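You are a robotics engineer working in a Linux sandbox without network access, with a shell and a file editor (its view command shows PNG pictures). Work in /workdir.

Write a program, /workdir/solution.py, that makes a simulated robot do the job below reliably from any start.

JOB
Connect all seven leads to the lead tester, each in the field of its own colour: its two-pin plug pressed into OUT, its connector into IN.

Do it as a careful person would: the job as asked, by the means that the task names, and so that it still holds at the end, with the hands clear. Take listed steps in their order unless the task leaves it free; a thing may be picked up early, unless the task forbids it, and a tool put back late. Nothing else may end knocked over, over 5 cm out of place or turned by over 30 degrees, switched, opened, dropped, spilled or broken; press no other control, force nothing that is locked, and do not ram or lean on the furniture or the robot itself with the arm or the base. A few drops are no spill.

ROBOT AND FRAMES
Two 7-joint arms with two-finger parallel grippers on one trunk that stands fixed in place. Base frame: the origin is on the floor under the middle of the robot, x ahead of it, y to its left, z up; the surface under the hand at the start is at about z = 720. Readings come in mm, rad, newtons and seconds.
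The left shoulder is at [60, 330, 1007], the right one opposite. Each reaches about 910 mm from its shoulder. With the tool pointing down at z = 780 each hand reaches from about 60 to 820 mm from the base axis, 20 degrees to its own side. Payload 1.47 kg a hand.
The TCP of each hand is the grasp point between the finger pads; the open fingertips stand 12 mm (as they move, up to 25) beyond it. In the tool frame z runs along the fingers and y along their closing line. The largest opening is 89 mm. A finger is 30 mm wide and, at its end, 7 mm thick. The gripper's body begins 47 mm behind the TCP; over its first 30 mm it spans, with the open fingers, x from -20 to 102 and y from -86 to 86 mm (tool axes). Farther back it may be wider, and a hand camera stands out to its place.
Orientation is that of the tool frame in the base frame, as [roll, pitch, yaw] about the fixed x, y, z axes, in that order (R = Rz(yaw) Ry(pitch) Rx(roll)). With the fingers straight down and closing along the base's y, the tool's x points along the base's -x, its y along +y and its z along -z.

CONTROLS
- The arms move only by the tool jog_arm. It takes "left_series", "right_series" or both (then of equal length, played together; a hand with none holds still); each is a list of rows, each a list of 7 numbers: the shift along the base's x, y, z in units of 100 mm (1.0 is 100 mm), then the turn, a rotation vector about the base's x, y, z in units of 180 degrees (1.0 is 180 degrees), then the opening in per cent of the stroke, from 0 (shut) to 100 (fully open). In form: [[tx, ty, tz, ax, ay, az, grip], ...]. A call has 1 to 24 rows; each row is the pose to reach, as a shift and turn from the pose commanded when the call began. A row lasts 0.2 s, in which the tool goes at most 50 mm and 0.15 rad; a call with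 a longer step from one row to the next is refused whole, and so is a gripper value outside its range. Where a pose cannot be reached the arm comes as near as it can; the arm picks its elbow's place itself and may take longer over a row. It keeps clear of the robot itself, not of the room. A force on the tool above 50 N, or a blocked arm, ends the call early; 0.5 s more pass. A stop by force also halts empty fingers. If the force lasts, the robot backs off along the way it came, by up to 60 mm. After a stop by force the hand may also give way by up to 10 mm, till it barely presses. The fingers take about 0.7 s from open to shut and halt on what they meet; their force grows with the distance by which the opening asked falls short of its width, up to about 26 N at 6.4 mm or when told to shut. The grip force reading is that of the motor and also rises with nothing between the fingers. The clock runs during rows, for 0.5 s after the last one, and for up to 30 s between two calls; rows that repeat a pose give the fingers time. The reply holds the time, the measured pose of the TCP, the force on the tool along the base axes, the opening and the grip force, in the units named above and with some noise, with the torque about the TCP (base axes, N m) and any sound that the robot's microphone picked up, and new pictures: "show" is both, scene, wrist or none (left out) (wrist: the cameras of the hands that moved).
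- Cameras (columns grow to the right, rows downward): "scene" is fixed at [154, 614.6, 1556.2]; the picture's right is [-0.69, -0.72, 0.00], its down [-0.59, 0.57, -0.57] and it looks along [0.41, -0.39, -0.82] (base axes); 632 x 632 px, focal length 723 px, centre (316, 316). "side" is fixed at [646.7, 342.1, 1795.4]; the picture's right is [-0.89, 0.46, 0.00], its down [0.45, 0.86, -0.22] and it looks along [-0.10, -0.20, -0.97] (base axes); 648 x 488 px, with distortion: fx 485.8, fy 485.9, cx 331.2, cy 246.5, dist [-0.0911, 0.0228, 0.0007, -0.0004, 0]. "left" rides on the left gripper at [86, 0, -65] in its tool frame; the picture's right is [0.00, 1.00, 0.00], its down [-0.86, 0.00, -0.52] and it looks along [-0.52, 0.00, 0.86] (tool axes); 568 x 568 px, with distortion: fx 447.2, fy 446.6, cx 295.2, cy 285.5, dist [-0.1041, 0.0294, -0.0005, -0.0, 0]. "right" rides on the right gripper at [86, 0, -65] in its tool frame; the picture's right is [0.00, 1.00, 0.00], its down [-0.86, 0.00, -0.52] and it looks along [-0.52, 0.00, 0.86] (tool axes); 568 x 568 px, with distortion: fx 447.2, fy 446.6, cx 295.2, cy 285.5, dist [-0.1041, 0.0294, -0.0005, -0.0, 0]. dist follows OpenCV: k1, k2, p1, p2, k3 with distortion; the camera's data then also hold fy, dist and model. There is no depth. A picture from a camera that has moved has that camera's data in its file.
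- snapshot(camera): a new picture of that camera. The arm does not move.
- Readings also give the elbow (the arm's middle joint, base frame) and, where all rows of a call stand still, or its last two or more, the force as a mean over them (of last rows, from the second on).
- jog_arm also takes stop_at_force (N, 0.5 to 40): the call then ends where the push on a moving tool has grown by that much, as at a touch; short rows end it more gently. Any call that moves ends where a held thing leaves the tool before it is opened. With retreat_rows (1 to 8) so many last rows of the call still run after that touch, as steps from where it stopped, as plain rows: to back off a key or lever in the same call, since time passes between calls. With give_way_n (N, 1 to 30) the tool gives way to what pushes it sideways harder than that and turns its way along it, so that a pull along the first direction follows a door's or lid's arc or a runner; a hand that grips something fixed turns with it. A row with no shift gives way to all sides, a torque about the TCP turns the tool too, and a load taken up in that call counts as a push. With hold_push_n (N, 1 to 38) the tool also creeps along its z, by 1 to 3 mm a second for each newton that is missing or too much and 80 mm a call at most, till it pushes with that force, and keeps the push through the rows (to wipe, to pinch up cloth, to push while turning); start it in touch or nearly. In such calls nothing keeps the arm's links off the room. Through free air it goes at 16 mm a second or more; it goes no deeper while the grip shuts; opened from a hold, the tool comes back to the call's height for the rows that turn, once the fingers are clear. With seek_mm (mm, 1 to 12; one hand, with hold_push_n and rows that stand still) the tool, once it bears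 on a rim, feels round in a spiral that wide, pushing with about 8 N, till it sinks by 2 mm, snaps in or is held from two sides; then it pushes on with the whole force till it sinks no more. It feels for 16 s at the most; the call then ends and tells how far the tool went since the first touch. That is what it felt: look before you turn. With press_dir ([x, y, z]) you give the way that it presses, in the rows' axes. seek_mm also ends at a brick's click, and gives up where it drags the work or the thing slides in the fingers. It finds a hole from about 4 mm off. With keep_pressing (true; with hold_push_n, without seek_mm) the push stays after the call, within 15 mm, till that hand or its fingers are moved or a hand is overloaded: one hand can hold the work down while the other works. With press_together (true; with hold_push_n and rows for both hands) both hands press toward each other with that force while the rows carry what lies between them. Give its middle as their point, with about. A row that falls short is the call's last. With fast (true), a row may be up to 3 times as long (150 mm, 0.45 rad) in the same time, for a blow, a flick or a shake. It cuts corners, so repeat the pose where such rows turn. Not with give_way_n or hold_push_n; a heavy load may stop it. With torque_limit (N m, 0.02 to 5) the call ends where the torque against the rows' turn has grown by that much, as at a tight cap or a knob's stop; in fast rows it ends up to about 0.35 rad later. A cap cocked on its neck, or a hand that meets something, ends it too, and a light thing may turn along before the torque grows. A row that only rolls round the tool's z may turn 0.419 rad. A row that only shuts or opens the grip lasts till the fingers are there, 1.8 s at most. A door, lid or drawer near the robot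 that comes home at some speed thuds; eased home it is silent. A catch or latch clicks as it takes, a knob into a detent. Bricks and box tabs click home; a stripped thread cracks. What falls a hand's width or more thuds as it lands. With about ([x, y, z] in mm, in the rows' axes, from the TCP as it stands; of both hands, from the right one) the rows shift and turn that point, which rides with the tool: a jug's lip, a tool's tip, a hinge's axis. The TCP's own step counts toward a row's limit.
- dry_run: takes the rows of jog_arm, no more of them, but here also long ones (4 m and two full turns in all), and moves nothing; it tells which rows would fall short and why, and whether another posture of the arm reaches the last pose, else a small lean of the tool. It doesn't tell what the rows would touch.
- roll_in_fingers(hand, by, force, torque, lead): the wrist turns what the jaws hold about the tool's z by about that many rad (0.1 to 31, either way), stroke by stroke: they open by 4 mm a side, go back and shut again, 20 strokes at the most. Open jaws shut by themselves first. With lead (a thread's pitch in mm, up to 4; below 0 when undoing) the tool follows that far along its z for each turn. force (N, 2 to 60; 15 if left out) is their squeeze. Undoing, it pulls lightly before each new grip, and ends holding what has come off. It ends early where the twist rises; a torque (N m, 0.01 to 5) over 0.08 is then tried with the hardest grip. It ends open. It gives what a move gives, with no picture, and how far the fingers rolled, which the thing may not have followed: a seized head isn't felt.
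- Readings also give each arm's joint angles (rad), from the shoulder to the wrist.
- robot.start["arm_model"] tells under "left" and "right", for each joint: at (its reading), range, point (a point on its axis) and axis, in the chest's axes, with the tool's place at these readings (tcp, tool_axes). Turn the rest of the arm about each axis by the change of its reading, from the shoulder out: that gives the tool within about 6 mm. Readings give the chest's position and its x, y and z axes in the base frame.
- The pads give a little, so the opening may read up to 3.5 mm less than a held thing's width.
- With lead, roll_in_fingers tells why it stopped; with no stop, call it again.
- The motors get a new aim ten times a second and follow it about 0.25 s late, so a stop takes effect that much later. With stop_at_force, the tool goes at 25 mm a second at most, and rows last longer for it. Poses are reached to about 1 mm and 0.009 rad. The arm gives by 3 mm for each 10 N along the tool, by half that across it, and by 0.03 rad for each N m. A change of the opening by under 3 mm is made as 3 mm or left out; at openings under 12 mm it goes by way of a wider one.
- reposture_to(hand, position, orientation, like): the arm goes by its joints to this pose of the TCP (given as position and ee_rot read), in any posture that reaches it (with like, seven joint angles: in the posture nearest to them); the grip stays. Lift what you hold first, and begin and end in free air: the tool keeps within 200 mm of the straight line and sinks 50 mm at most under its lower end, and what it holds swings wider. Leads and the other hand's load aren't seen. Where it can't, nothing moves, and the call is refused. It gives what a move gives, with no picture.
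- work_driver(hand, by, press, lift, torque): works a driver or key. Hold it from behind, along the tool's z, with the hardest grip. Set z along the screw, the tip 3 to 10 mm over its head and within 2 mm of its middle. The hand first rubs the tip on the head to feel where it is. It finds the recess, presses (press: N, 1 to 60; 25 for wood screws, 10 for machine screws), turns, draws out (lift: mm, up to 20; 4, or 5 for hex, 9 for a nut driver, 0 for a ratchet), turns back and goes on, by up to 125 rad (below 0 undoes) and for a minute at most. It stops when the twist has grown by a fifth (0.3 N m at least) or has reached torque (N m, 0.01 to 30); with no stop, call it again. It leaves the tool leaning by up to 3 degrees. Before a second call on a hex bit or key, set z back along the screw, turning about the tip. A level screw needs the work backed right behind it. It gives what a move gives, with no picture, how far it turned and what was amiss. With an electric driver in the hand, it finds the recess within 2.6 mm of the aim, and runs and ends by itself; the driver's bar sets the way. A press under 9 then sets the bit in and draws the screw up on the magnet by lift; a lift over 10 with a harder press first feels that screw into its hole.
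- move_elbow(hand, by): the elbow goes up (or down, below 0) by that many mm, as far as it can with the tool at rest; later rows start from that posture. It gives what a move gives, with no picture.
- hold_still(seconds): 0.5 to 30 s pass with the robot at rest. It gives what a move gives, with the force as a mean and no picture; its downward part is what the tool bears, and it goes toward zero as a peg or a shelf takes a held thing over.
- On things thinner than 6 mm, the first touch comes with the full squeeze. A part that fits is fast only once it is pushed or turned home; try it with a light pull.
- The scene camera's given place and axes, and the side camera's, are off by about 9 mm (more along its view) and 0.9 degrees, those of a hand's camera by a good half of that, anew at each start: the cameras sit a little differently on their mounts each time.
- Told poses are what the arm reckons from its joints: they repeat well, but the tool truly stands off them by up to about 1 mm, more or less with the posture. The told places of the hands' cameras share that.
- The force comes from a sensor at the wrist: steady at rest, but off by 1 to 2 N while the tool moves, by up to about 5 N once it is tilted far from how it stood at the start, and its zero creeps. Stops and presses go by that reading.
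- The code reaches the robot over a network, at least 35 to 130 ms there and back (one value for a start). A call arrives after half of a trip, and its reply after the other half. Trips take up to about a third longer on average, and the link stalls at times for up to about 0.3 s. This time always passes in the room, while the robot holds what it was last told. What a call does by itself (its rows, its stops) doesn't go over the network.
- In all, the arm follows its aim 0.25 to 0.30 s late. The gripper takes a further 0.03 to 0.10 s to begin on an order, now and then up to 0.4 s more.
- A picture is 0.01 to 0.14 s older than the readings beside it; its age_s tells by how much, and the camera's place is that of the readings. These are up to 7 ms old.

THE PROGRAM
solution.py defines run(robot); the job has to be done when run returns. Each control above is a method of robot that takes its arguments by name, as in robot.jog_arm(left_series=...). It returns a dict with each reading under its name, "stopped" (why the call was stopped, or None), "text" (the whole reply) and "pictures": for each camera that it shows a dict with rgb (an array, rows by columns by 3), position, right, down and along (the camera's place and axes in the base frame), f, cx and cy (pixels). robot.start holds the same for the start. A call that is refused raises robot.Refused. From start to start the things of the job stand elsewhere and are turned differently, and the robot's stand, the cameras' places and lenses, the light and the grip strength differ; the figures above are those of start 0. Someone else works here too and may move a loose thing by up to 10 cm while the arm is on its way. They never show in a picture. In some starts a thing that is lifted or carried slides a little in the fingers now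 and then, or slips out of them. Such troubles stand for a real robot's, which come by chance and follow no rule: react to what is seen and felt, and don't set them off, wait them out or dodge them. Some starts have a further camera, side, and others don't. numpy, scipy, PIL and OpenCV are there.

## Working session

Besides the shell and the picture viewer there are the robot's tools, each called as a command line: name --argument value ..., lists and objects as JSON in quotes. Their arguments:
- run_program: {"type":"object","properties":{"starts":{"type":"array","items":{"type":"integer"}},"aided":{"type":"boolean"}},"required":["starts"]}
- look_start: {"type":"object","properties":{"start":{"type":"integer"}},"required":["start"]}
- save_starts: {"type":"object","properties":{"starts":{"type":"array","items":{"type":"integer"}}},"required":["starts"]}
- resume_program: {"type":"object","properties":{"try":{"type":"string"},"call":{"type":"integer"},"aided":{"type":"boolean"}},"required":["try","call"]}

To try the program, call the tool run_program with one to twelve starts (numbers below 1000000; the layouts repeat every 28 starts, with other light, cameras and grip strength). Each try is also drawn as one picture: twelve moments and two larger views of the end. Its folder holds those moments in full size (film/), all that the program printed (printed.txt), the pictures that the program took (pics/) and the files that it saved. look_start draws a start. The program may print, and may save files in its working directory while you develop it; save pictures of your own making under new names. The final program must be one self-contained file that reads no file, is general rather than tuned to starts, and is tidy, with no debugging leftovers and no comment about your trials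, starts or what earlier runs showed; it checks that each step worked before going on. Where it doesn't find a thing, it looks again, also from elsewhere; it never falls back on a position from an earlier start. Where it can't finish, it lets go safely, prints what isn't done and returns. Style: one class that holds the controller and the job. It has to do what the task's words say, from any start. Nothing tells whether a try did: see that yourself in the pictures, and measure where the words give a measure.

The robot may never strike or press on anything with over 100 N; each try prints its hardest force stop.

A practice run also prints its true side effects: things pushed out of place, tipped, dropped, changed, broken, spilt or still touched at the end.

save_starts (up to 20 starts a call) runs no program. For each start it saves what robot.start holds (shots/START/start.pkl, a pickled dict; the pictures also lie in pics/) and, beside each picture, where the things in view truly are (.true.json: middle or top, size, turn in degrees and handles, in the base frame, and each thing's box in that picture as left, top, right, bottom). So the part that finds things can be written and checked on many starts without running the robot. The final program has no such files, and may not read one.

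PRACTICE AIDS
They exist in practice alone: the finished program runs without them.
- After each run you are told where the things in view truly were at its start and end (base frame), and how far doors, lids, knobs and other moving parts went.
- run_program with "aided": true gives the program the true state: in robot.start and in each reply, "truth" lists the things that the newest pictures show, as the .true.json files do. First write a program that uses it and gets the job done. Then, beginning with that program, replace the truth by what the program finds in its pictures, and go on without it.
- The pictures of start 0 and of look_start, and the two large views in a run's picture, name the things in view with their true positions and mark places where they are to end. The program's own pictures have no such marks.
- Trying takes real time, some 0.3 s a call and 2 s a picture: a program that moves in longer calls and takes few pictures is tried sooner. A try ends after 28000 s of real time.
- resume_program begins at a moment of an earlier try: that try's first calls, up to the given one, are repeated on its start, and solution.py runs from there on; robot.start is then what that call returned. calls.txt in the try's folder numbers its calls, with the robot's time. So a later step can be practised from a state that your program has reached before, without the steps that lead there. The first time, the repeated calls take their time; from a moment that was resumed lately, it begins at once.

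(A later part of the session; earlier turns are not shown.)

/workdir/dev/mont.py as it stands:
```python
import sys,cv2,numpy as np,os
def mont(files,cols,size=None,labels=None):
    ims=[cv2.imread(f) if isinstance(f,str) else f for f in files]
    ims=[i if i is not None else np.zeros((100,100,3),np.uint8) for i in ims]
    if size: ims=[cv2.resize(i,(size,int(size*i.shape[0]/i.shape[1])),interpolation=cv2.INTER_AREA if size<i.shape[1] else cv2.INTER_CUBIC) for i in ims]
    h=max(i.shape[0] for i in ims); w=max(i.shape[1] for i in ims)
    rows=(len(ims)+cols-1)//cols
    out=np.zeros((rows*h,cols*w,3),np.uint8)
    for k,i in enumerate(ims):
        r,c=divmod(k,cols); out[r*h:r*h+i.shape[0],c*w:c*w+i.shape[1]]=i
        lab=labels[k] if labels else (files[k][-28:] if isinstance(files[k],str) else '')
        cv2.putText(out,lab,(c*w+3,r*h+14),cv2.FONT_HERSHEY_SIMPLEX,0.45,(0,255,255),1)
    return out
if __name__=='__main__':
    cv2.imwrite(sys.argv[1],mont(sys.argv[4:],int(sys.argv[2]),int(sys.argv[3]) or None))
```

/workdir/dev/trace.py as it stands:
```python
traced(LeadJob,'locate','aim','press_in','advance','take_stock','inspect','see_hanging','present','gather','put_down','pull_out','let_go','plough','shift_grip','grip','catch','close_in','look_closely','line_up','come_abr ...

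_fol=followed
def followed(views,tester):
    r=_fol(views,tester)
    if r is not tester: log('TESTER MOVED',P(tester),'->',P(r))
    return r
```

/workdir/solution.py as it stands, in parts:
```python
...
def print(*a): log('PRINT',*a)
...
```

```bash
cd /workdir; sed -n 721,940p src/h_job.py
```

```text
        raise Setback('its hanging end cannot be got at')

    # ------------------------------------------------------------ seating the ends

    def holder(self, kind):
        return next(hand for hand, hold in self.held.items() if hold['end'][1] == kind)

    def over_socket(self, hand, x, y, z):
        """The tool pose that holds an end upright, its tip at a place (tester's axes) from its socket."""
        hold = self.held[hand]
        return shifted(upright(self.tester, *hold['end'], TIP[hold['end'][1]]) @ hold['grip'], self.tester[:3, :3] @ (x, y, z))

    def tip_height(self, hand):
        return (self.tool(hand) - self.over_socket(hand, 0, 0, 0))[2, 3]

    def above(self, hand, tool):
        """A pose over another, with the fingers down, from which the arm can take any posture."""
        return in_reach(self.chains[hand], pose(tool[:3, 3] + (-10, 0, 60), facing(INWARD[hand])))

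    def come_abreast(self):
        """Brings both hands side by side in front of the tester, their cameras toward the robot.

        The upper hand turns first, while the cord runs down from it and cannot wind round its fingers."""
        lower, upper = sorted(HANDS, key=lambda hand: self.tool(hand)[2, 3])
        top, bottom = self.tool(upper), self.tool(lower)
        if (top - bottom)[2, 3] > 150:
            places = [bottom[:3, 3] + (x, SIDE[upper] * y, z) for x, y, z in ((45, 150, 210), (90, 150, 200), (45, 190, 180))]
            turns = both_ways(yaw_of(top), INWARD[upper])
            routes = [[tool] + orbit(tool, place, angle, 0 * Z) for place in places
                      for tool in [pose(place, top[:3, :3])] for angle in turns]
            if self.run_any(upper, routes, 25) and not self.run_any(lower, [[self.abreast(lower, bottom)]], 25):
                self.go(lower, self.abreast(lower, bottom), step=8, swing=0.05, stop_at_force=12)
        for hand in HANDS:
            self.straighten(hand)
        if not self.run_together([{hand: pose(self.in_front(SIDE[hand] * 110, 210), facing(INWARD[hand])) for hand in HANDS}]):
            raise Setback('the hands are in each other\'s way')

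    def gather(self):
        """Brings the plug before its field, and the connector to where it waits; at each new try that is closer by."""
        hand, waiting = self.holder('plug'), self.holder('connector')
        end, span = self.held[hand]['end'], self.held[hand].get('span', 1.0)
        self.held[hand]['span'] = 0.78 * span
        self.come_abreast()
        front, low, over, near, home = (self.over_socket(hand, *place) for place in
                                        ((-70, 0, 60), (-70, 0, 7), (0, 0, 45), (0, 0, 7), (0, 0, -15)))
        for (x, y), (change, lean) in itertools.product(WAITING_PLACES[end[0] != FIELDS[0]:], ((0, 0), (0.6, 0), (0, -0.35))):
            wait = pose(apply(self.tester, socket_place(*end) + span * np.array([x, SIDE[waiting] * y, 160])),
                        facing(INWARD[waiting] + SIDE[waiting] * change, lean))
            if (self.run_together([{hand: self.above(hand, front), waiting: wait}])
                    and self.run_any(hand, [[front, low, near], [over, near]], *GENTLE, beyond=[home], stop_at_force=12)):
                return
        raise Setback('the hands cannot bring it to its field')

    def carry(self, hand, *places, **options):
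        """Takes the tip of a held end through places by its socket; a hand with the other end goes along."""
        shifts = [(self.over_socket(hand, *place) - self.tool(hand))[:3, 3] for place in places]
        self.drive(list(self.held), [[shifted(self.tool(one), by) for one in self.held] for by in shifts], 15, **options)

    def line_up(self, hand):
        """Looks at the tester from over a socket; if it has been moved, the held end goes after it."""
        before, self.tester = self.tester, followed([self.look(hand)], self.tester)
        if not is_near(before, self.tester, 6, 0.04):
            self.move(hand, shifted(self.tool(hand), 55 * Z), step=15)
            self.carry(hand, (0, 0, 60), stop_at_force=10)
            self.go(hand, self.over_socket(hand, 0, 0, 60), self.over_socket(hand, 0, 0, 7), step=15, stop_at_force=10)

    def plough(self, hand, furrow):
        """Feels on the panel how far the held end stands out, then pushes cords off the socket along places (x, y)."""
        hold = self.held[hand]
        own = socket_place(*hold['end'])[1]
        room = min(y - own - 36 for y in [own + 108, TESTER_END + 24, *(socket_place(*end)[1] for end in self.seated)] if y > own)
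        self.carry(hand, (0, 0, 45), (-16, room, 45), (-16, room, 8), stop_at_force=10)
        self.move(hand, self.over_socket(hand, -16, room, -12), step=2, stop_at_force=2)
        hold['grip'] = pose(-X * min(self.tip_height(hand), 4)) @ hold['grip']
        for x, y in ((-16, room), *furrow):
            self.carry(hand, (x, min(y, room), 2), stop_at_force=6)

    def shift_grip(self, hand):
        """Takes a half seated end anew, squarely over its socket and so high that the fingers stay off the panel."""
        hold, height = self.held[hand], self.tip_height(hand)
        seated = upright(self.tester, *hold['end'], SEATED[hold['end'][1]]) @ hold['grip']
        rise = np.clip(self.tester[2, 3] + 6 - lowest(hand_at(seated, hold['width'])), 0, 10)
        self.go(hand, opening=hold['width'] + 8)
        self.go(hand, self.over_socket(hand, 3, 0, height + rise), step=4)
        self.grip(dict(hold, grip=inverse(upright(self.tester, *hold['end'], TIP[hold['end'][1]] + height)) @ self.tool(hand)))

    def has_snapped(self):
        return 'heard: snap' in self.now['text']

    def press_in(self, hand):
        """Seats the held end that stands over its socket, and lets go of it."""
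        for force, reach, furrow, regrip in TRIES:
            self.line_up(hand)
            if furrow:
                self.plough(hand, furrow)
            self.go(hand, self.over_socket(hand, 0, 0, reach + 1), step=20)
            self.move(hand, rest=1, hold_push_n=force, press_dir=[0, 0, -1], seek_mm=reach)
            if not self.has_snapped() and regrip and self.tip_height(hand) < -9:
                self.shift_grip(hand)
                self.move(hand, shifted(self.tool(hand), -32 * Z), step=1.5, stop_at_force=35)
            if self.has_snapped():
                self.seated.add(self.held[hand]['end'])
                return self.withdraw(hand)
            self.go(hand, shifted(self.tool(hand), 24 * Z), step=8)
        self.go(hand, self.over_socket(hand, -40, 0, 70))
        self.held[hand]['seating'] = False
        raise Setback('it does not go in')

    def seat_plug(self):
        hand = self.holder('plug')
        self.gather()
        self.press_in(hand)
        self.park(hand)

    def seat_connector(self):
        hand = self.holder('connector')
        side = 50 * np.clip(apply(inverse(self.over_socket(hand, 0, 0, 0)), self.tool(hand)[:3, 3])[1] / 50, -1, 1)
        ways = [((-20, side, 65), (-30, 0, 7), (0, 0, 7)), ((0, side / 2, 65), (0, 0, 7)), ((0, 0, 65), (0, 0, 7))]
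        routes = [[self.over_socket(hand, *place) for place in way] for way in ways]
        for detour in ([], [[self.above(hand, routes[0][0])]]):
            self.run_any(hand, detour, *GENTLE)
            if self.run_any(hand, routes, *GENTLE, beyond=[self.over_socket(hand, 0, 0, -12)]):
                return self.press_in(hand)
        self.held[hand]['seating'] = False

    # ------------------------------------------------------------ the whole job

    def take_up(self, colour):
        plan = self.plan(colour)
        if not plan or not (self.may_keep(plan) or all(end in self.loose for end in self.free_ends(colour))):
            self.locate(colour)
            plan = self.plan(colour)
        ends = self.free_ends(colour)
        if plan:
            self.take(plan)
        elif len(ends) == 1:
            self.pull_out(mate_of(ends[0]))
        else:
            raise Setback('the hands cannot get at it' if any(end in self.loose for end in ends) else 'it is not in sight')

    def advance(self, colour):
        """Does the next step for a lead."""
        self.note_slips()
        unfit = [hand for hand, hold in self.held.items() if not hold['seating']]
        if not self.held:
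            self.take_up(colour)
        elif len(self.free_ends(colour)) == 1:
            self.put_down(*unfit) if unfit else self.seat_connector()
        elif len(self.held) == 1:
            (hand, hold), = self.held.items()
            self.catch(other(hand)) if self.may_keep(hold) else self.put_down(hand)
        else:
            unfit = [hand for hand in unfit if self.air_holds(hand, self.held[hand]['end'])[0]['seating']]
            self.put_down(unfit[0]) if unfit else self.seat_plug()

    def note_slips(self):
        """Forgets what has slipped from the fingers, and draws the empty hands back."""
        for hand in HANDS:
            if hand in self.held and self.gap(hand) < max(self.held[hand]['width'] - 5, 0.7):
                self.guesses[self.held.pop(hand)['end'][0]] = self.tool(hand)[:3, 3]
            if hand not in self.held and self.openings[hand] < OPEN:
                self.withdraw(hand)

    def let_go(self):
        """Puts down what the hands hold."""
        self.note_slips()
        for hand in sorted(self.held, key=lambda hand: self.tool(hand)[2, 3]):
            if not self.attempt(self.put_down, hand) and hand in self.held:
                self.set_down(hand)

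    def attempt(self, step, *arguments):
        """Runs a step; False, with the reason printed, where it meets a setback."""
        try:
            step(*arguments)
        except (Setback, self.robot.Refused) as setback:
            print(*arguments, 'setback:', setback)
            return False
        return True

    def connect(self, colour):
        """Works at a lead till it is connected. After two setbacks in a row it starts afresh, after six it gives up."""
        outcomes = []
        while self.free_ends(colour) and outcomes.count(False) < 6 and len(outcomes) < 30 and self.now['time_s'] < TIME_LIMIT:
            outcomes.append(self.attempt(self.advance, colour) if self.tester_known else self.attempt(self.take_stock))
            if outcomes[-2:] == [False, False]:
                self.attempt(self.let_go)
        any(self.attempt(self.let_go) for _ in range(3))

    def inspect(self):
        """Looks over the tester; ends whose socket shows empty no longer count as seated."""
        for hand in HANDS:
            for x in (0.35, 0.0):
                view = self.view_of(hand, apply(self.tester, (-28, SIDE[hand] * 70, 0)), self.tester[:3, :3] @ (x, 0, -1), 340)
                for index in see_openings(view, self.tester, 2.5)[0] if view else ():
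                    self.seated.discard((FIELDS[index // 3], 'connector' if index % 3 == 2 else 'plug'))

    def undone(self):
        return [end for colour in FIELDS for end in self.free_ends(colour)]

    def run(self):
        for _ in range(3):
            for colour in FIELDS:
                self.connect(colour)
            if self.tester_known and self.attempt(self.inspect) and not self.undone():
                break
        for hand in HANDS:
            self.attempt(self.park, hand)
        print('Not done: ' + ', '.join(map(' '.join, self.undone())) if self.undone() else 'All seven leads are connected.')


def run(robot):
    LeadJob(robot).run()
```

```bash
cd /workdir; cp -r src src_v035; cat src/[a-m]*.py > solution.py; python -c "import solution; print('ok')"; python -m pyflakes solution.py 2>/dev/null; grep -n "open(\|dev/" solution.py; awk 'length>140' solution.py | wc -l; df -h /workdir | tail -1
```

```text
ok
2
/dev/vda        252G   22G   60G  27% /
```

run_program --starts '[321,322,323,311,330,333,329,324,314,313,325,312]' --aided false

```text
start 321: the program ran to its end; ended at 1145 s after 581 calls; force stops 0; side effects: none; picture: runs/036_start321/film.png
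truly, at the start (base frame, mm): black lead middle [746.0, -175.0, 723.0]; black lead plug middle [704.0, -71.0, 727.0], turned 9.0 degrees; black lead connector middle [756.0, -65.0, 727.0], turned 11.0 degrees; red lead middle [734.0, 464.0, 723.0]; red lead plug middle [733.0, 352.0, 727.0], turned -167.0 degrees; red lead connector middle [784.0, 366.0, 727.0], turned -167.0 degrees; white lead middle [484.0, -284.0, 723.0]; white lead plug middle [488.0, -172.0, 727.0], turned -15.0 degrees; white lead connector middle [538.0, -188.0, 727.0], turned -15.0 degrees; blue lead middle [435.0, 478.0, 723.0]; blue lead plug middle [414.0, 368.0, 727.0], turned -177.0 degrees; blue lead connector middle [466.0, 373.0, 727.0], turned -177.0 degrees; brown lead middle [775.0, 67.0, 723.0]; brown lead plug middle [754.0, 177.0, 727.0], turned -2.0 degrees; brown lead connector middle [806.0, 173.0, 727.0], turned -2.0 degrees; green lead middle [624.0, 467.0, 723.0]
truly, at the end (base frame, mm): black lead middle [461.0, 207.0, 808.0]; black lead plug middle [517.0, 218.0, 785.0], turned 103.0 degrees; black lead connector middle [462.0, 206.0, 787.0], turned 102.0 degrees; red lead middle [477.0, 157.0, 805.0]; red lead plug middle [527.0, 171.0, 785.0], turned 103.0 degrees; red lead connector middle [473.0, 158.0, 787.0], turned 102.0 degrees; white lead middle [548.0, 108.0, 870.0]; white lead plug middle [538.0, 124.0, 785.0], turned 103.0 degrees; white lead connector middle [483.0, 112.0, 787.0], turned 102.0 degrees; blue lead middle [511.0, 45.0, 809.0]; blue lead plug middle [548.0, 77.0, 785.0], turned 103.0 degrees; blue lead connector middle [494.0, 65.0, 787.0], turned 102.0 degrees; brown lead middle [561.0, -5.0, 820.0]; brown lead plug middle [559.0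, 31.0, 785.0], turned 103.0 degrees; brown lead connector middle [504.0, 18.0, 787.0], turned 102.0 degrees; green lead middle [531.0, -45.0, 807.0]
All seven leads are connected.

start 322: the program ran to its end; ended at 1089 s after 556 calls; force stops 0; side effects: none; picture: runs/036_start322/film.png
truly, at the start (base frame, mm): black lead middle [630.0, -274.0, 723.0]; black lead plug middle [604.0, -165.0, 727.0], turned 0.0 degrees; black lead connector middle [656.0, -167.0, 727.0], turned 0.0 degrees; red lead middle [838.0, 400.0, 723.0]; red lead plug middle [800.0, 294.0, 727.0], turned 174.0 degrees; red lead connector middle [852.0, 290.0, 727.0], turned 174.0 degrees; white lead middle [468.0, -297.0, 723.0]; white lead plug middle [498.0, -190.0, 727.0], turned -29.0 degrees; white lead connector middle [542.0, -216.0, 727.0], turned -29.0 degrees; blue lead middle [439.0, 423.0, 723.0]; blue lead plug middle [472.0, 316.0, 727.0], turned -150.0 degrees; blue lead connector middle [516.0, 344.0, 727.0], turned -150.0 degrees; brown lead middle [740.0, 114.0, 723.0]; brown lead plug middle [667.0, 199.0, 727.0], turned 27.0 degrees; brown lead connector middle [715.0, 222.0, 727.0], turned 27.0 degrees; green lead middle [581.0, 472.0, 723.0]
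truly, at the end (base frame, mm): black lead middle [542.0, 204.0, 871.0]; black lead plug middle [535.0, 223.0, 785.0], turned 99.0 degrees; black lead connector middle [480.0, 214.0, 787.0], turned 97.0 degrees; red lead middle [484.0, 156.0, 806.0]; red lead plug middle [543.0, 175.0, 785.0], turned 99.0 degrees; red lead connector middle [488.0, 167.0, 787.0], turned 98.0 degrees; white lead middle [556.0, 98.0, 867.0]; white lead plug middle [550.0, 128.0, 785.0], turned 99.0 degrees; white lead connector middle [495.0, 119.0, 787.0], turned 98.0 degrees; blue lead middle [516.0, 56.0, 810.0]; blue lead plug middle [558.0, 80.0, 785.0], turned 99.0 degrees; blue lead connector middle [502.0, 71.0, 788.0], turned 99.0 degrees; brown lead middle [564.0, -2.0, 819.0]; brown lead plug middle [565.0, 33.0, 785.0], turned 99.0 degrees; brown lead connector middle [510.0, 25.0, 787.0], turned 98.0 degrees; green lead middle [528.0, -38.0, 804.0]
All seven leads are connected.

start 323: the program ran to its end; ended at 1030 s after 538 calls; force stops 0; side effects: none; picture: runs/036_start323/film.png
truly, at the start (base frame, mm): black lead middle [626.0, -274.0, 723.0]; black lead plug middle [604.0, -165.0, 727.0], turned 0.0 degrees; black lead connector middle [655.0, -168.0, 727.0], turned -4.0 degrees; red lead middle [723.0, 469.0, 723.0]; red lead plug middle [741.0, 358.0, 727.0], turned -158.0 degrees; red lead connector middle [788.0, 380.0, 727.0], turned -158.0 degrees; white lead middle [499.0, -285.0, 723.0]; white lead plug middle [444.0, -188.0, 727.0], turned 17.0 degrees; white lead connector middle [494.0, -175.0, 727.0], turned 17.0 degrees; blue lead middle [459.0, 481.0, 723.0]; blue lead plug middle [430.0, 373.0, 727.0],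 turned 178.0 degrees; blue lead connector middle [482.0, 374.0, 727.0], turned 178.0 degrees; brown lead middle [780.0, 11.0, 723.0]; brown lead plug middle [793.0, 122.0, 727.0], turned -20.0 degrees; brown lead connector middle [841.0, 103.0, 727.0], turned -20.0 degrees; green lead middle [626.0, 476.0, 723.0]
truly, at the end (base frame, mm): black lead middle [615.0, 222.0, 865.0]; black lead plug middle [618.0, 255.0, 785.0], turned 84.0 degrees; black lead connector middle [562.0, 261.0, 787.0], turned 83.0 degrees; red lead middle [556.0, 206.0, 809.0]; red lead plug middle [613.0, 207.0, 785.0], turned 84.0 degrees; red lead connector middle [557.0, 213.0, 787.0], turned 83.0 degrees; white lead middle [595.0, 122.0, 863.0]; white lead plug middle [607.0, 159.0, 785.0], turned 84.0 degrees; white lead connector middle [552.0, 165.0, 787.0], turned 83.0 degrees; blue lead middle [557.0, 97.0, 811.0]; blue lead plug middle [602.0, 111.0, 785.0], turned 84.0 degrees; blue lead connector middle [547.0, 118.0, 787.0], turned 83.0 degrees; brown lead middle [587.0, 30.0, 820.0]; brown lead plug middle [597.0, 64.0, 785.0], turned 84.0 degrees; brown lead connector middle [541.0, 70.0, 787.0], turned 83.0 degrees; green lead middle [547.0, -4.0, 806.0]
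All seven leads are connected.

start 311: the program ran to its end; ended at 2362 s after 951 calls; force stops 0; side effects: none; picture: runs/036_start311/film.png
truly, at the start (base frame, mm): black lead middle [680.0, -324.0, 723.0]; black lead plug middle [654.0, -215.0, 727.0], turned 0.0 degrees; black lead connector middle [706.0, -217.0, 727.0], turned 0.0 degrees; red lead middle [878.0, 385.0, 723.0]; red lead plug middle [830.0, 283.0, 727.0], turned 168.0 degrees; red lead connector middle [881.0, 274.0, 727.0], turned 168.0 degrees; white lead middle [488.0, -241.0, 723.0]; white lead plug middle [493.0, -129.0, 727.0], turned -16.0 degrees; white lead connector middle [543.0, -146.0, 727.0], turned -16.0 degrees; blue lead middle [530.0, 419.0, 723.0]; blue lead plug middle [502.0, 311.0, 727.0], turned 178.0 degrees; blue lead connector middle [554.0, 312.0, 727.0], turned 178.0 degrees; brown lead middle [750.0, 73.0, 723.0]; brown lead plug middle [753.0, 185.0, 727.0], turned -15.0 degrees; brown lead connector middle [803.0, 170.0, 727.0], turned -15.0 degrees; green lead middle [736.0, 374.0, 723.0]
truly, at the end (base frame, mm): black lead middle [673.0, 151.0, 868.0]; black lead plug middle [672.0, 180.0, 785.0], turned 89.0 degrees; black lead connector middle [616.0, 181.0, 787.0], turned 88.0 degrees; red lead middle [641.0, 110.0, 821.0]; red lead plug middle [671.0, 131.0, 785.0], turned 89.0 degrees; red lead connector middle [615.0, 133.0, 787.0], turned 88.0 degrees; white lead middle [648.0, 46.0, 818.0]; white lead plug middle [670.0, 83.0, 785.0], turned 89.0 degrees; white lead connector middle [614.0, 85.0, 788.0], turned 89.0 degrees; blue lead middle [616.0, 32.0, 806.0]; blue lead plug middle [669.0, 35.0, 785.0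], turned 89.0 degrees; blue lead connector middle [613.0, 36.0, 787.0], turned 88.0 degrees; brown lead middle [668.0, -34.0, 871.0]; brown lead plug middle [669.0, -13.0, 785.0], turned 89.0 degrees; brown lead connector middle [612.0, -12.0, 787.0], turned 88.0 degrees; green lead middle [662.0, -98.0, 814.0]
grey setback: the fingers have not got it
grey setback: the hand cannot lift it
grey setback: it does not lie as it seemed to
grey setback: it does not lie as it seemed to
green setback: it does not go in
brown setback: stopped in row 1 (left hand): the held thing left the tool; the commanded pose is now the measured one
white setback: it does not lie as it seemed to
white setback: it does not go in
All seven leads are connected.

start 330: the program ran to its end; ended at 1582 s after 759 calls; force stops 0; side effects: none; picture: runs/036_start330/film.png
truly, at the start (base frame, mm): black lead middle [630.0, -274.0, 723.0]; black lead plug middle [604.0, -165.0, 727.0], turned 0.0 degrees; black lead connector middle [656.0, -167.0, 727.0], turned 0.0 degrees; red lead middle [718.0, 477.0, 724.0]; red lead plug middle [733.0, 365.0, 728.0], turned -160.0 degrees; red lead connector middle [780.0, 386.0, 727.0], turned -159.0 degrees; white lead middle [507.0, -271.0, 723.0]; white lead plug middle [431.0, -189.0, 727.0], turned 30.0 degrees; white lead connector middle [477.0, -165.0, 727.0], turned 30.0 degrees; blue lead middle [547.0, 455.0, 723.0]; blue lead plug middle [473.0, 371.0, 727.0], turned 152.0 degrees; blue lead connector middle [519.0, 348.0, 727.0], turned 152.0 degrees; brown lead middle [725.0, 70.0, 723.0]; brown lead plug middle [731.0, 182.0, 727.0], turned -16.0 degrees; brown lead connector middle [780.0, 166.0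, 727.0], turned -16.0 degrees; green lead middle [672.0, 441.0, 724.0]
truly, at the end (base frame, mm): black lead middle [607.0, 200.0, 867.0]; black lead plug middle [613.0, 232.0, 785.0], turned 79.0 degrees; black lead connector middle [558.0, 243.0, 788.0], turned 79.0 degrees; red lead middle [550.0, 191.0, 804.0]; red lead plug middle [604.0, 185.0, 785.0], turned 79.0 degrees; red lead connector middle [549.0, 195.0, 787.0], turned 78.0 degrees; white lead middle [587.0, 120.0, 876.0]; white lead plug middle [595.0, 137.0, 785.0], turned 79.0 degrees; white lead connector middle [540.0, 148.0, 787.0], turned 78.0 degrees; blue lead middle [540.0, 73.0, 806.0]; blue lead plug middle [586.0, 90.0, 785.0], turned 79.0 degrees; blue lead connector middle [531.0, 100.0, 788.0], turned 79.0 degrees; brown lead middle [561.0, 8.0, 816.0]; brown lead plug middle [577.0, 42.0, 786.0], turned 79.0 degrees; brown lead connector middle [522.0, 54.0, 787.0], turned 79.0 degrees; green lead middle [527.0, -27.0, 808.0]
blue setback: it does not go in
red setback: it is not where it was
All seven leads are connected.

start 333: the program ran to its end; ended at 2023 s after 894 calls; force stops 0; side effects: none; picture: runs/036_start333/film.png
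truly, at the start (base frame, mm): black lead middle [682.0, -273.0, 724.0]; black lead plug middle [654.0, -165.0, 728.0], turned 1.0 degrees; black lead connector middle [706.0, -167.0, 727.0], turned 0.0 degrees; red lead middle [817.0, 477.0, 723.0]; red lead plug middle [776.0, 373.0, 727.0], turned 172.0 degrees; red lead connector middle [828.0, 368.0, 727.0], turned 172.0 degrees; white lead middle [618.0, -250.0, 725.0]; white lead plug middle [546.0, -169.0, 727.0], turned 29.0 degrees; white lead connector middle [588.0, -141.0, 727.0], turned 23.0 degrees; blue lead middle [442.0, 442.0, 723.0]; blue lead plug middle [447.0, 330.0, 727.0], turned -164.0 degrees; blue lead connector middle [496.0, 346.0, 727.0], turned -164.0 degrees; brown lead middle [772.0, 63.0, 723.0]; brown lead plug middle [791.0, 174.0, 727.0], turned -23.0 degrees; brown lead connector middle [838.0, 151.0, 727.0], turned -23.0 degrees; green lead middle [708.0, 433.0, 723.0]
truly, at the end (base frame, mm): black lead middle [593.0, 227.0, 800.0]; black lead plug middle [655.0, 230.0, 785.0], turned -96.0 degrees; black lead connector middle [599.0, 236.0, 787.0], turned 84.0 degrees; red lead middle [585.0, 178.0, 808.0]; red lead plug middle [651.0, 183.0, 785.0], turned 84.0 degrees; red lead connector middle [595.0, 187.0, 788.0], turned 85.0 degrees; white lead middle [655.0, 108.0, 861.0]; white lead plug middle [646.0, 135.0, 785.0], turned 84.0 degrees; white lead connector middle [590.0, 140.0, 788.0], turned 84.0 degrees; blue lead middle [609.0, 63.0, 819.0]; blue lead plug middle [641.0, 87.0, 785.0], turned 84.0 degrees; blue lead connector middle [586.0, 93.0, 787.0], turned 83.0 degrees; brown lead middle [606.0, 8.0, 822.0]; brown lead plug middle [637.0, 40.0,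 785.0], turned -96.0 degrees; brown lead connector middle [581.0, 45.0, 787.0], turned 84.0 degrees; green lead middle [597.0, -43.0, 827.0]
brown setback: it does not go in
black setback: it is not where it was
black setback: the hands cannot get at it
black setback: stopped in row 9 (right hand): the held thing left the tool; the commanded pose is now the measured one
black setback: it is not where it was
black setback: it does not lie as it seemed to
black setback: stopped in row 1 (left hand): the force on the tool changed by as much as was asked; the commanded pose now lies on the row's line, as far along as the tool got
black setback: it does not lie as it seemed to
black setback: the fingers have not got it
All seven leads are connected.

start 329: the program ran to its end; ended at 2633 s after 1273 calls; force stops 3, the hardest at 58 N; side effects: none; picture: runs/036_start329/film.png
truly, at the start (base frame, mm): black lead middle [721.0, -263.0, 723.0]; black lead plug middle [703.0, -153.0, 727.0], turned -4.0 degrees; black lead connector middle [755.0, -159.0, 727.0], turned -4.0 degrees; red lead middle [832.0, 440.0, 723.0]; red lead plug middle [801.0, 332.0, 727.0], turned 178.0 degrees; red lead connector middle [853.0, 331.0, 727.0], turned 178.0 degrees; white lead middle [560.0, -274.0, 723.0]; white lead plug middle [568.0, -163.0, 727.0], turned -17.0 degrees; white lead connector middle [617.0, -180.0, 727.0], turned -17.0 degrees; blue lead middle [511.0, 470.0, 723.0]; blue lead plug middle [521.0, 358.0, 727.0], turned -162.0 degrees; blue lead connector middle [570.0, 377.0, 727.0], turned -162.0 degrees; brown lead middle [776.0, 26.0, 723.0]; brown lead plug middle [798.0, 136.0, 727.0], turned -24.0 degrees; brown lead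 connector middle [844.0, 113.0, 727.0], turned -24.0 degrees; green lead middle [715.0, 477.0, 723.0]
truly, at the end (base frame, mm): black lead middle [338.0, 7.0, 732.0]; black lead plug middle [407.0, 126.0, 737.0], turned -86.0 degrees; black lead connector middle [357.0, -82.0, 727.0], turned 156.0 degrees; red lead middle [617.0, 191.0, 810.0]; red lead plug middle [673.0, 185.0, 785.0], turned 75.0 degrees; red lead connector middle [619.0, 199.0, 787.0], turned 75.0 degrees; white lead middle [648.0, 102.0, 862.0]; white lead plug middle [661.0, 139.0, 785.0], turned 76.0 degrees; white lead connector middle [606.0, 152.0, 787.0], turned 75.0 degrees; blue lead middle [613.0, 77.0, 814.0]; blue lead plug middle [649.0, 92.0, 785.0], turned 75.0 degrees; blue lead connector middle [595.0, 106.0, 787.0], turned 74.0 degrees; brown lead middle [616.0, 13.0, 821.0]; brown lead plug middle [637.0, 46.0, 785.0], turned 76.0 degrees; brown lead connector middle [582.0, 60.0, 787.0], turned 74.0 degrees; green lead middle [589.0, -16.0, 818.0]
black setback: the fingers have not got it
black setback: the fingers have not got it
black setback: the fingers have not got it
black setback: stopped in row 7 (left hand): the force on the tool passed its limit at 58 N (the readings are from after the stop); the commanded pose is now the measured one
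black setback: stopped in row 5 (left hand): the force on the tool passed its limit at 57 N (the readings are from after the stop); the commanded pose is now the measured one
right setback: stopped in row 5 (right hand): the force on the tool passed its limit at 58 N (the readings are from after the stop); the commanded pose is now the measured one
black setback: it does not lie as it seemed to
black setback: its hanging end cannot be got at
black setback: its hanging end cannot be got at
black setback: its hanging end cannot be got at
black setback: its hanging end cannot be got at
black setback: its hanging end cannot be got at
black setback: its hanging end is not in sight
black setback: stopped in row 21 (left hand): the force on the tool changed by as much as was asked; the commanded pose now lies on the row's line, as far along as the tool got
black setback: stopped in row 3 (left hand): the force on the tool changed by as much as was asked; the commanded pose now lies on the row's line, as far along as the tool got
black setback: it is not where it was
black setback: it does not lie as it seemed to
black setback: it does not lie as it seemed to
black setback: its hanging end is not in sight
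Not done: black plug, black connector

start 324: the program ran to its end; ended at 1421 s after 657 calls; force stops 0; side effects: none; picture: runs/036_start324/film.png
truly, at the start (base frame, mm): black lead middle [628.0, -281.0, 723.0]; black lead plug middle [606.0, -171.0, 727.0], turned -2.0 degrees; black lead connector middle [658.0, -175.0, 727.0], turned -2.0 degrees; red lead middle [873.0, 314.0, 723.0]; red lead plug middle [825.0, 212.0, 727.0], turned 169.0 degrees; red lead connector middle [877.0, 204.0, 727.0], turned 169.0 degrees; white lead middle [376.0, -264.0, 723.0]; white lead plug middle [400.0, -155.0, 727.0], turned -25.0 degrees; white lead connector middle [446.0, -179.0, 727.0], turned -25.0 degrees; blue lead middle [524.0, 445.0, 723.0]; blue lead plug middle [484.0, 340.0, 727.0], turned 172.0 degrees; blue lead connector middle [536.0, 335.0, 727.0], turned 172.0 degrees; brown lead middle [708.0, -9.0, 723.0]; brown lead plug middle [731.0, 98.0, 727.0], turned -21.0 degrees; brown lead connector middle [778.0, 78.0, 727.0], turned -21.0 degrees; green lead middle [709.0, 442.0, 723.0]
truly, at the end (base frame, mm): black lead middle [541.0, 202.0, 872.0]; black lead plug middle [531.0, 214.0, 785.0], turned 106.0 degrees; black lead connector middle [477.0, 198.0, 787.0], turned 105.0 degrees; red lead middle [497.0, 149.0, 801.0]; red lead plug middle [545.0, 167.0, 785.0], turned 106.0 degrees; red lead connector middle [491.0, 151.0, 787.0], turned 106.0 degrees; white lead middle [572.0, 89.0, 858.0]; white lead plug middle [558.0, 121.0, 785.0], turned 106.0 degrees; white lead connector middle [504.0, 106.0, 787.0], turned 106.0 degrees; blue lead middle [542.0, 68.0, 801.0]; blue lead plug middle [572.0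, 75.0, 785.0], turned 106.0 degrees; blue lead connector middle [518.0, 59.0, 787.0], turned 106.0 degrees; brown lead middle [585.0, -5.0, 820.0]; brown lead plug middle [585.0, 30.0, 785.0], turned 106.0 degrees; brown lead connector middle [531.0, 14.0, 788.0], turned 106.0 degrees; green lead middle [550.0, -36.0, 810.0]
All seven leads are connected.

start 314: the program ran to its end; ended at 1775 s after 948 calls; force stops 0; side effects: none; picture: runs/036_start314/film.png
truly, at the start (base frame, mm): black lead middle [725.0, -159.0, 723.0]; black lead plug middle [701.0, -50.0, 727.0], turned -1.0 degrees; black lead connector middle [755.0, -54.0, 728.0], turned -1.0 degrees; red lead middle [796.0, 343.0, 723.0]; red lead plug middle [807.0, 231.0, 727.0], turned -161.0 degrees; red lead connector middle [855.0, 250.0, 727.0], turned -161.0 degrees; white lead middle [399.0, -165.0, 723.0]; white lead plug middle [401.0, -54.0, 727.0], turned -14.0 degrees; white lead connector middle [451.0, -68.0, 727.0], turned -14.0 degrees; blue lead middle [504.0, 373.0, 723.0]; blue lead plug middle [426.0, 293.0, 727.0], turned 149.0 degrees; blue lead connector middle [471.0, 268.0, 727.0], turned 149.0 degrees; brown lead middle [765.0, 43.0, 723.0]; brown lead plug middle [739.0, 152.0, 727.0], turned 0.0 degrees; brown lead connector middle [791.0, 149.0, 727.0], turned 0.0 degrees; green lead middle [712.0, 370.0, 723.0]
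truly, at the end (base frame, mm): black lead middle [722.0, -177.0, 743.0]; black lead plug middle [690.0, -74.0, 735.0], turned -78.0 degrees; black lead connector middle [720.0, -71.0, 732.0], turned 89.0 degrees; red lead middle [547.0, 217.0, 810.0]; red lead plug middle [603.0, 213.0, 785.0], turned 88.0 degrees; red lead connector middle [547.0, 216.0, 787.0], turned 88.0 degrees; white lead middle [603.0, 133.0, 865.0]; white lead plug middle [601.0, 165.0, 785.0], turned 88.0 degrees; white lead connector middle [545.0, 168.0, 787.0], turned 87.0 degrees; blue lead middle [553.0, 92.0, 813.0]; blue lead plug middle [599.0, 117.0, 785.0], turned 88.0 degrees; blue lead connector middle [543.0, 120.0, 787.0], turned 87.0 degrees; brown lead middle [585.0, 33.0, 824.0]; brown lead plug middle [598.0, 69.0, 785.0], turned 88.0 degrees; brown lead connector middle [542.0, 72.0, 787.0], turned 87.0 degrees; green lead middle [537.0, 6.0, 799.0]
black setback: it is not where it was
black setback: it is not in sight
black setback: it is not in sight
black setback: it is not in sight
black setback: it is not in sight
black setback: it is not in sight
black setback: it is not in sight
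black setback: it is not in sight
black setback: it is not in sight
black setback: it is not in sight
black setback: it is not in sight
black setback: it is not in sight
black setback: it is not in sight
black setback: it is not in sight
black setback: it is not in sight
black setback: it is not in sight
black setback: it is not in sight
black setback: it is not in sight
Not done: black plug, black connector

start 313: the program ran to its end; ended at 1239 s after 588 calls; force stops 0; side effects: none; picture: runs/036_start313/film.png
truly, at the start (base frame, mm): black lead middle [782.0, -166.0, 723.0]; black lead plug middle [718.0, -74.0, 727.0], turned 22.0 degrees; black lead connector middle [768.0, -56.0, 727.0], turned 22.0 degrees; red lead middle [773.0, 397.0, 723.0]; red lead plug middle [724.0, 296.0, 727.0], turned 168.0 degrees; red lead connector middle [775.0, 287.0, 727.0], turned 168.0 degrees; white lead middle [375.0, -266.0, 723.0]; white lead plug middle [389.0, -156.0, 727.0], turned -20.0 degrees; white lead connector middle [437.0, -175.0, 727.0], turned -20.0 degrees; blue lead middle [519.0, 462.0, 723.0]; blue lead plug middle [499.0, 352.0, 727.0], turned -177.0 degrees; blue lead connector middle [550.0, 356.0, 727.0], turned -177.0 degrees; brown lead middle [816.0, 18.0, 723.0]; brown lead plug middle [740.0, 100.0, 727.0], turned 30.0 degrees; brown lead connector middle [786.0, 124.0, 727.0], turned 30.0 degrees; green lead middle [612.0, 488.0, 723.0]
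truly, at the end (base frame, mm): black lead middle [613.0, 187.0, 819.0]; black lead plug middle [629.0, 216.0, 785.0], turned 75.0 degrees; black lead connector middle [574.0, 232.0, 788.0], turned 74.0 degrees; red lead middle [574.0, 180.0, 803.0]; red lead plug middle [616.0, 170.0, 785.0], turned 75.0 degrees; red lead connector middle [562.0, 185.0, 788.0], turned 74.0 degrees; white lead middle [590.0, 89.0, 864.0]; white lead plug middle [604.0, 124.0, 785.0], turned 75.0 degrees; white lead connector middle [549.0, 139.0, 787.0], turned 74.0 degrees; blue lead middle [555.0, 65.0, 815.0]; blue lead plug middle [591.0, 77.0, 785.0], turned 75.0 degrees; blue lead connector middle [537.0, 92.0, 787.0], turned 73.0 degrees; brown lead middle [565.0, -1.0, 819.0]; brown lead plug middle [578.0, 31.0, 785.0], turned 75.0 degrees; brown lead connector middle [524.0, 46.0, 788.0], turned 74.0 degrees; green lead middle [516.0, -4.0, 803.0]
All seven leads are connected.

start 325: the program ran to its end; ended at 1322 s after 626 calls; force stops 0; side effects: none; picture: runs/036_start325/film.png
truly, at the start (base frame, mm): black lead middle [680.0, -324.0, 723.0]; black lead plug middle [654.0, -215.0, 727.0], turned 0.0 degrees; black lead connector middle [706.0, -217.0, 727.0], turned 0.0 degrees; red lead middle [784.0, 434.0, 723.0]; red lead plug middle [790.0, 322.0, 727.0], turned -164.0 degrees; red lead connector middle [839.0, 339.0, 727.0], turned -164.0 degrees; white lead middle [508.0, -349.0, 723.0]; white lead plug middle [542.0, -243.0, 727.0], turned -31.0 degrees; white lead connector middle [586.0, -272.0, 727.0], turned -31.0 degrees; blue lead middle [513.0, 299.0, 723.0]; blue lead plug middle [434.0, 219.0, 727.0],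 turned 149.0 degrees; blue lead connector middle [480.0, 194.0, 727.0], turned 149.0 degrees; brown lead middle [691.0, 57.0, 723.0]; brown lead plug middle [738.0, 158.0, 727.0], turned -38.0 degrees; brown lead connector middle [778.0, 125.0, 727.0], turned -38.0 degrees; green lead middle [589.0, 380.0, 723.0]
truly, at the end (base frame, mm): black lead middle [626.0, 138.0, 866.0]; black lead plug middle [622.0, 172.0, 785.0], turned 95.0 degrees; black lead connector middle [566.0, 168.0, 787.0], turned 95.0 degrees; red lead middle [571.0, 117.0, 805.0]; red lead plug middle [626.0, 124.0, 785.0], turned 95.0 degrees; red lead connector middle [571.0, 120.0, 787.0], turned 94.0 degrees; white lead middle [630.0, 104.0, 868.0]; white lead plug middle [630.0, 77.0, 785.0], turned 95.0 degrees; white lead connector middle [574.0, 72.0, 787.0], turned 94.0 degrees; blue lead middle [601.0, 0.0, 817.0]; blue lead plug middle [634.0, 29.0, 785.0], turned 95.0 degrees; blue lead connector middle [578.0, 24.0, 787.0], turned 94.0 degrees; brown lead middle [650.0, -66.0, 830.0]; brown lead plug middle [638.0, -19.0, 785.0], turned 95.0 degrees; brown lead connector middle [583.0, -24.0, 788.0], turned 94.0 degrees; green lead middle [598.0, -96.0, 805.0]
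brown setback: stopped in row 13 (right hand): the held thing left the tool; the commanded pose is now the measured one
All seven leads are connected.

start 312: the program ran to its end; ended at 1231 s after 593 calls; force stops 0; side effects: none; picture: runs/036_start312/film.png
truly, at the start (base frame, mm): black lead middle [630.0, -374.0, 723.0]; black lead plug middle [604.0, -265.0, 727.0], turned 0.0 degrees; black lead connector middle [656.0, -267.0, 727.0], turned 0.0 degrees; red lead middle [767.0, 304.0, 723.0]; red lead plug middle [789.0, 194.0, 727.0], turned -155.0 degrees; red lead connector middle [835.0, 217.0, 727.0], turned -155.0 degrees; white lead middle [432.0, -352.0, 723.0]; white lead plug middle [393.0, -248.0, 727.0], turned 7.0 degrees; white lead connector middle [445.0, -243.0, 727.0], turned 7.0 degrees; blue lead middle [424.0, 304.0, 723.0]; blue lead plug middle [430.0, 192.0, 727.0], turned -164.0 degrees; blue lead connector middle [479.0, 209.0, 727.0], turned -164.0 degrees; brown lead middle [829.0, -133.0, 723.0]; brown lead plug middle [784.0, -30.0, 727.0], turned 10.0 degrees; brown lead connector middle [836.0, -23.0, 727.0], turned 10.0 degrees; green lead middle [550.0, 344.0, 723.0]
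truly, at the end (base frame, mm): black lead middle [615.0, 111.0, 868.0]; black lead plug middle [611.0, 139.0, 785.0], turned 94.0 degrees; black lead connector middle [555.0, 135.0, 787.0], turned 93.0 degrees; red lead middle [565.0, 83.0, 802.0]; red lead plug middle [615.0, 91.0, 785.0], turned 94.0 degrees; red lead connector middle [559.0, 87.0, 787.0], turned 93.0 degrees; white lead middle [620.0, 5.0, 862.0]; white lead plug middle [618.0, 43.0, 785.0], turned 94.0 degrees; white lead connector middle [562.0, 39.0, 787.0], turned 93.0 degrees; blue lead middle [580.0, -29.0, 811.0]; blue lead plug middle [622.0, -5.0, 785.0], turned 94.0 degrees; blue lead connector middle [566.0, -9.0, 787.0], turned 94.0 degrees; brown lead middle [625.0, -88.0, 820.0]; brown lead plug middle [625.0, -53.0, 785.0], turned 94.0 degrees; brown lead connector middle [569.0, -57.0, 787.0], turned 93.0 degrees; green lead middle [588.0, -128.0, 808.0]
All seven leads are connected.
```

View /workdir/runs/036_start314/film.png

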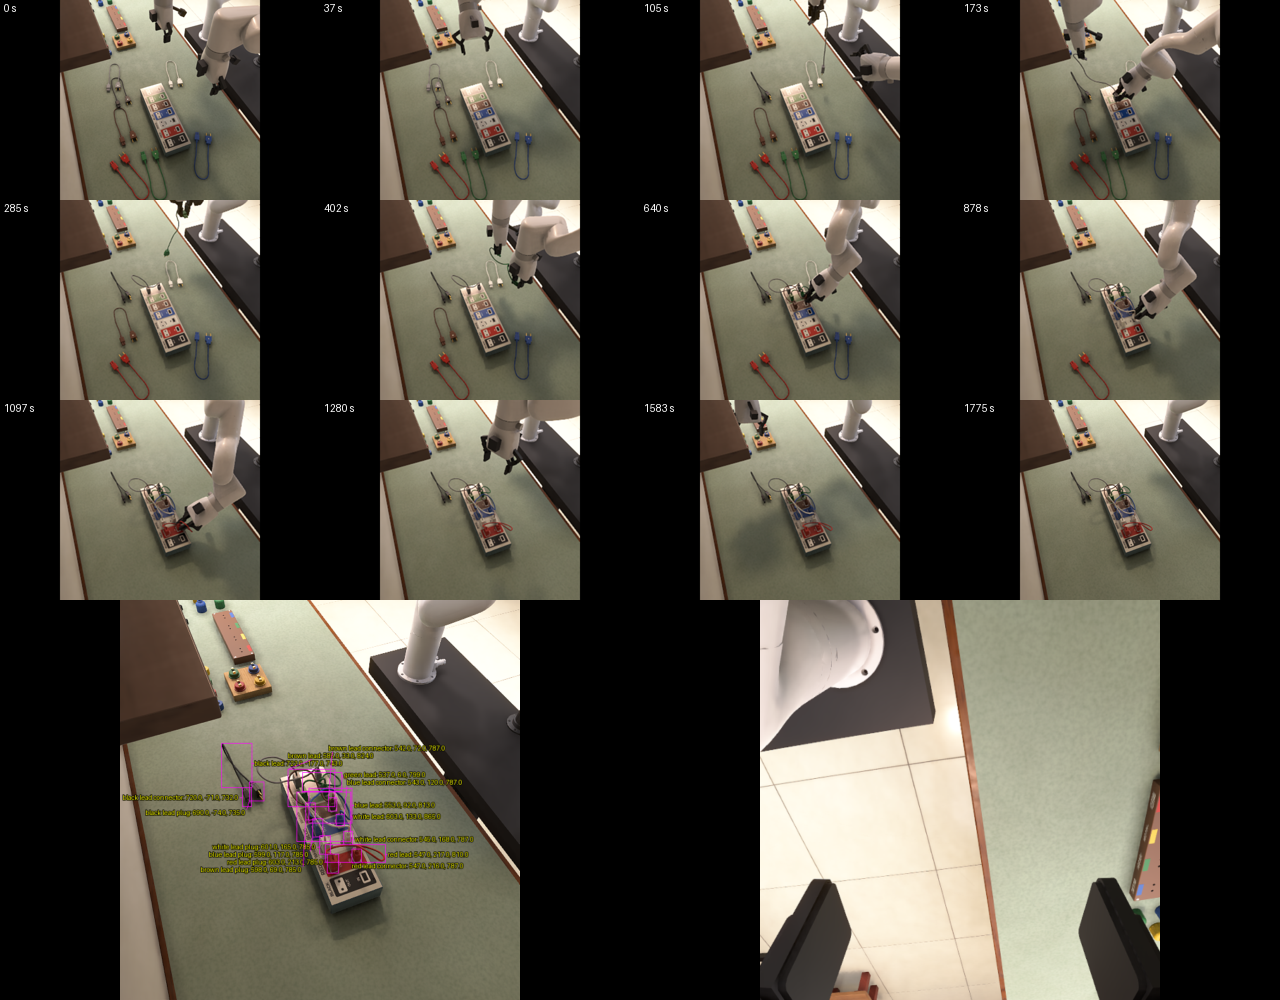

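```bash
cd /workdir; ls runs/036_start314; ls runs/036_start314/pics | tail -130 | grep png | tr '\n' ' '; cat dev/vm.py dev/ev.py dev/z1.py; tail -n +470 runs/036_start314/calls.txt | cut -c1-170 | head -90
```

```text
calls.txt
film
film.png
pics
printed.txt
solution.py
845_right.png 848_left.png 850_left.png 854_right.png 856_right.png 858_right.png 860_right.png 864_left.png 866_left.png 868_left.png 870_left.png 873_right.png 875_right.png 877_right.png 879_right.png 881_right.png 883_right.png 888_left.png 890_left.png 892_left.png 894_left.png 897_right.png 899_right.png 901_right.png 903_right.png 905_right.png 907_right.png 911_left.png 913_left.png 915_left.png 917_left.png 920_right.png 922_right.png 924_right.png 926_right.png 928_right.png 930_right.png 934_left.png 936_left.png 938_left.png 941_left.png 944_right.png 946_right.png 948_right.png 950_right.png 952_right.png 954_right.png 958_left.png 960_left.png 962_left.png 964_left.png 967_right.png 969_right.png 971_right.png 973_right.png 975_right.png 977_right.png 981_left.png 983_left.png 985_left.png 987_left.png 990_right.png 992_right.png 994_right.png 996_right.png import sys; sys.path.insert(0,'/workdir/dev')
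import pickle,glob,os,cv2,numpy as np
from mont import mont
cols,size=int(sys.argv[1]),int(sys.argv[2]); fs=[];names=[]
for a in sys.argv[3:]:
    if ':' in a: t,s=a.split(':'); d=f'/workdir/runs/{t}_start{s}'; allf=sorted(glob.glob(d+'/v*.pkl'),key=lambda f:int(os.path.basename(f)[1:].split('_')[0])); num=[int(os.path.basename(f)[1:].split('_')[0]) for f in allf]; continue
    if '-' in a: lo,hi=map(int,a.split('-')); sel=[f for f,n in zip(allf,num) if lo<=n<=hi]
    else: sel=[[f for f,n in zip(allf,num) if n<=int(a)][-1]]
    fs+=sel; names+=[s+':'+os.path.basename(f)[1:-4] for f in sel]
def im(f):
    a=pickle.load(open(f,'rb'))['rgb']; return (255*(a/255.)**0.8).astype(np.uint8)[...,::-1].copy()
cv2.imwrite('/workdir/view/a.png',mont([im(f) for f in fs],cols,size,names))
# ev.py colour TRY:START n n ... -> picture and evidence
import re,sys,glob,pickle,os
exec(''.join(open(f).read() for f in sorted(glob.glob('/workdir/src/[a-h]*.py'))))
sys.path.insert(0,'/workdir/dev'); from mont import mont
def load(d,n):
    f,=glob.glob(f'/workdir/runs/{d}/v{n:03d}_[lr].pkl'); v=pickle.load(open(f,'rb'))
    mounted(v,inverse(v['told'])@v['pose']); return classify(v,v['tester'],v['white'])
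if __name__=='__main__':
    ims=[];names=[]
    for a in sys.argv[1:]:
        if a in FIELDS: c=a; continue
        if ':' in a: d=a.replace(':','_start'); continue
        v=load(d,int(a)); s=sight(v,c,absent=FIELDS)
        ims+=[v['rgb'][...,::-1].copy(),np.dstack([127+127*s['maps'][...,0]]*2+[127+127*s['maps'].max(-1)]).astype(np.uint8)]; names+=[d[-2:]+':'+a,c]
    cv2.imwrite('/workdir/view/a.png',mont(ims,4,400,names))
exec(open('/workdir/dev/fake.py').read().split("if __name__")[0])
import re
def load(t,st,n):
    """job in the state of a try at call n, on a kinematic stand-in"""
    j=Dry(Fake(pickle.load(open(f'/workdir/shots/{st%28}/start.pkl','rb'))))
    vars(j).update(pickle.load(open(f'/workdir/runs/{t}_start{st}/state{n:03d}.pkl','rb'))); j.txt=''; j.offset=0
    for l in open(f'/workdir/runs/{t}_start{st}/log.txt'):
        m=re.match(r'\s+#(\d+) \w+ (\w) n=.*gap=(\S+) q=(\[.*?\])',l)
        if m and int(m[1])<=n:
            h='left' if m[2]=='l' else 'right'; j.robot.q[h]=np.array(eval(m[4])); j.robot.gap[h]=float(m[3])
    for h,o in j.held.items(): j.robot.width[h]=o['width']
    j.now=j.robot.state(); return j
470 976.9 s jog_arm
471 977.0 s snapshot
472 977.2 s snapshot
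473 980.8 s jog_arm
474 980.9 s snapshot
475 982.4 s jog_arm
476 983.8 s jog_arm
477 985.0 s jog_arm
478 985.7 s jog_arm
479 990.8 s jog_arm
480 994.5 s jog_arm
481 996.5 s jog_arm
482 997.6 s reposture_to
483 998.7 s reposture_to
484 999.7 s reposture_to
485 1007.7 s jog_arm
486 1015.8 s jog_arm
487 1023.7 s jog_arm
488 1023.8 s snapshot
489 1025.3 s jog_arm
490 1029.2 s jog_arm
491 1030.1 s jog_arm
492 1031.3 s jog_arm
493 1032.6 s jog_arm
494 1034.1 s jog_arm
495 1036.4 s reposture_to
496 1041.0 s jog_arm
497 1041.0 s snapshot
498 1042.5 s jog_arm
499 1056.3 s jog_arm
500 1057.5 s jog_arm
501 1057.5 s snapshot
502 1064.3 s jog_arm
503 1066.1 s jog_arm
504 1066.9 s jog_arm
505 1068.1 s jog_arm
506 1072.0 s jog_arm
507 1073.3 s jog_arm
508 1074.5 s jog_arm
509 1076.3 s jog_arm
510 1077.5 s jog_arm
511 1078.8 s jog_arm
512 1079.8 s jog_arm
513 1097.1 s jog_arm
514 1098.1 s jog_arm
515 1099.6 s jog_arm
516 1100.6 s jog_arm
517 1105.8 s jog_arm
518 1106.8 s jog_arm
519 1108.0 s jog_arm
520 1109.7 s jog_arm
521 1110.9 s jog_arm
522 1117.2 s jog_arm
523 1117.2 s snapshot
524 1120.5 s jog_arm
525 1120.5 s snapshot
526 1122.4 s jog_arm
527 1122.4 s snapshot
528 1125.7 s jog_arm
529 1128.2 s reposture_to
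530 1130.6 s jog_arm
531 1130.7 s snapshot
532 1132.2 s jog_arm
533 1132.2 s snapshot
534 1134.2 s jog_arm
535 1134.3 s snapshot
536 1135.9 s jog_arm
537 1136.0 s snapshot
538 1137.7 s reposture_to
539 1140.9 s jog_arm
540 1140.9 s snapshot
541 1142.5 s jog_arm
542 1142.5 s snapshot
543 1144.8 s jog_arm
544 1144.8 s snapshot
545 1147.1 s jog_arm
546 1147.2 s snapshot
547 1154.8 s jog_arm
548 1154.9 s snapshot
549 1157.4 s jog_arm
550 1157.4 s snapshot
551 1161.6 s jog_arm
552 1164.0 s reposture_to
553 1166.4 s jog_arm
554 1166.4 s snapshot
555 1168.0 s jog_arm
556 1168.0 s snapshot
557 1169.8 s jog_arm
558 1169.8 s snapshot
559 1171.5 s jog_arm
```

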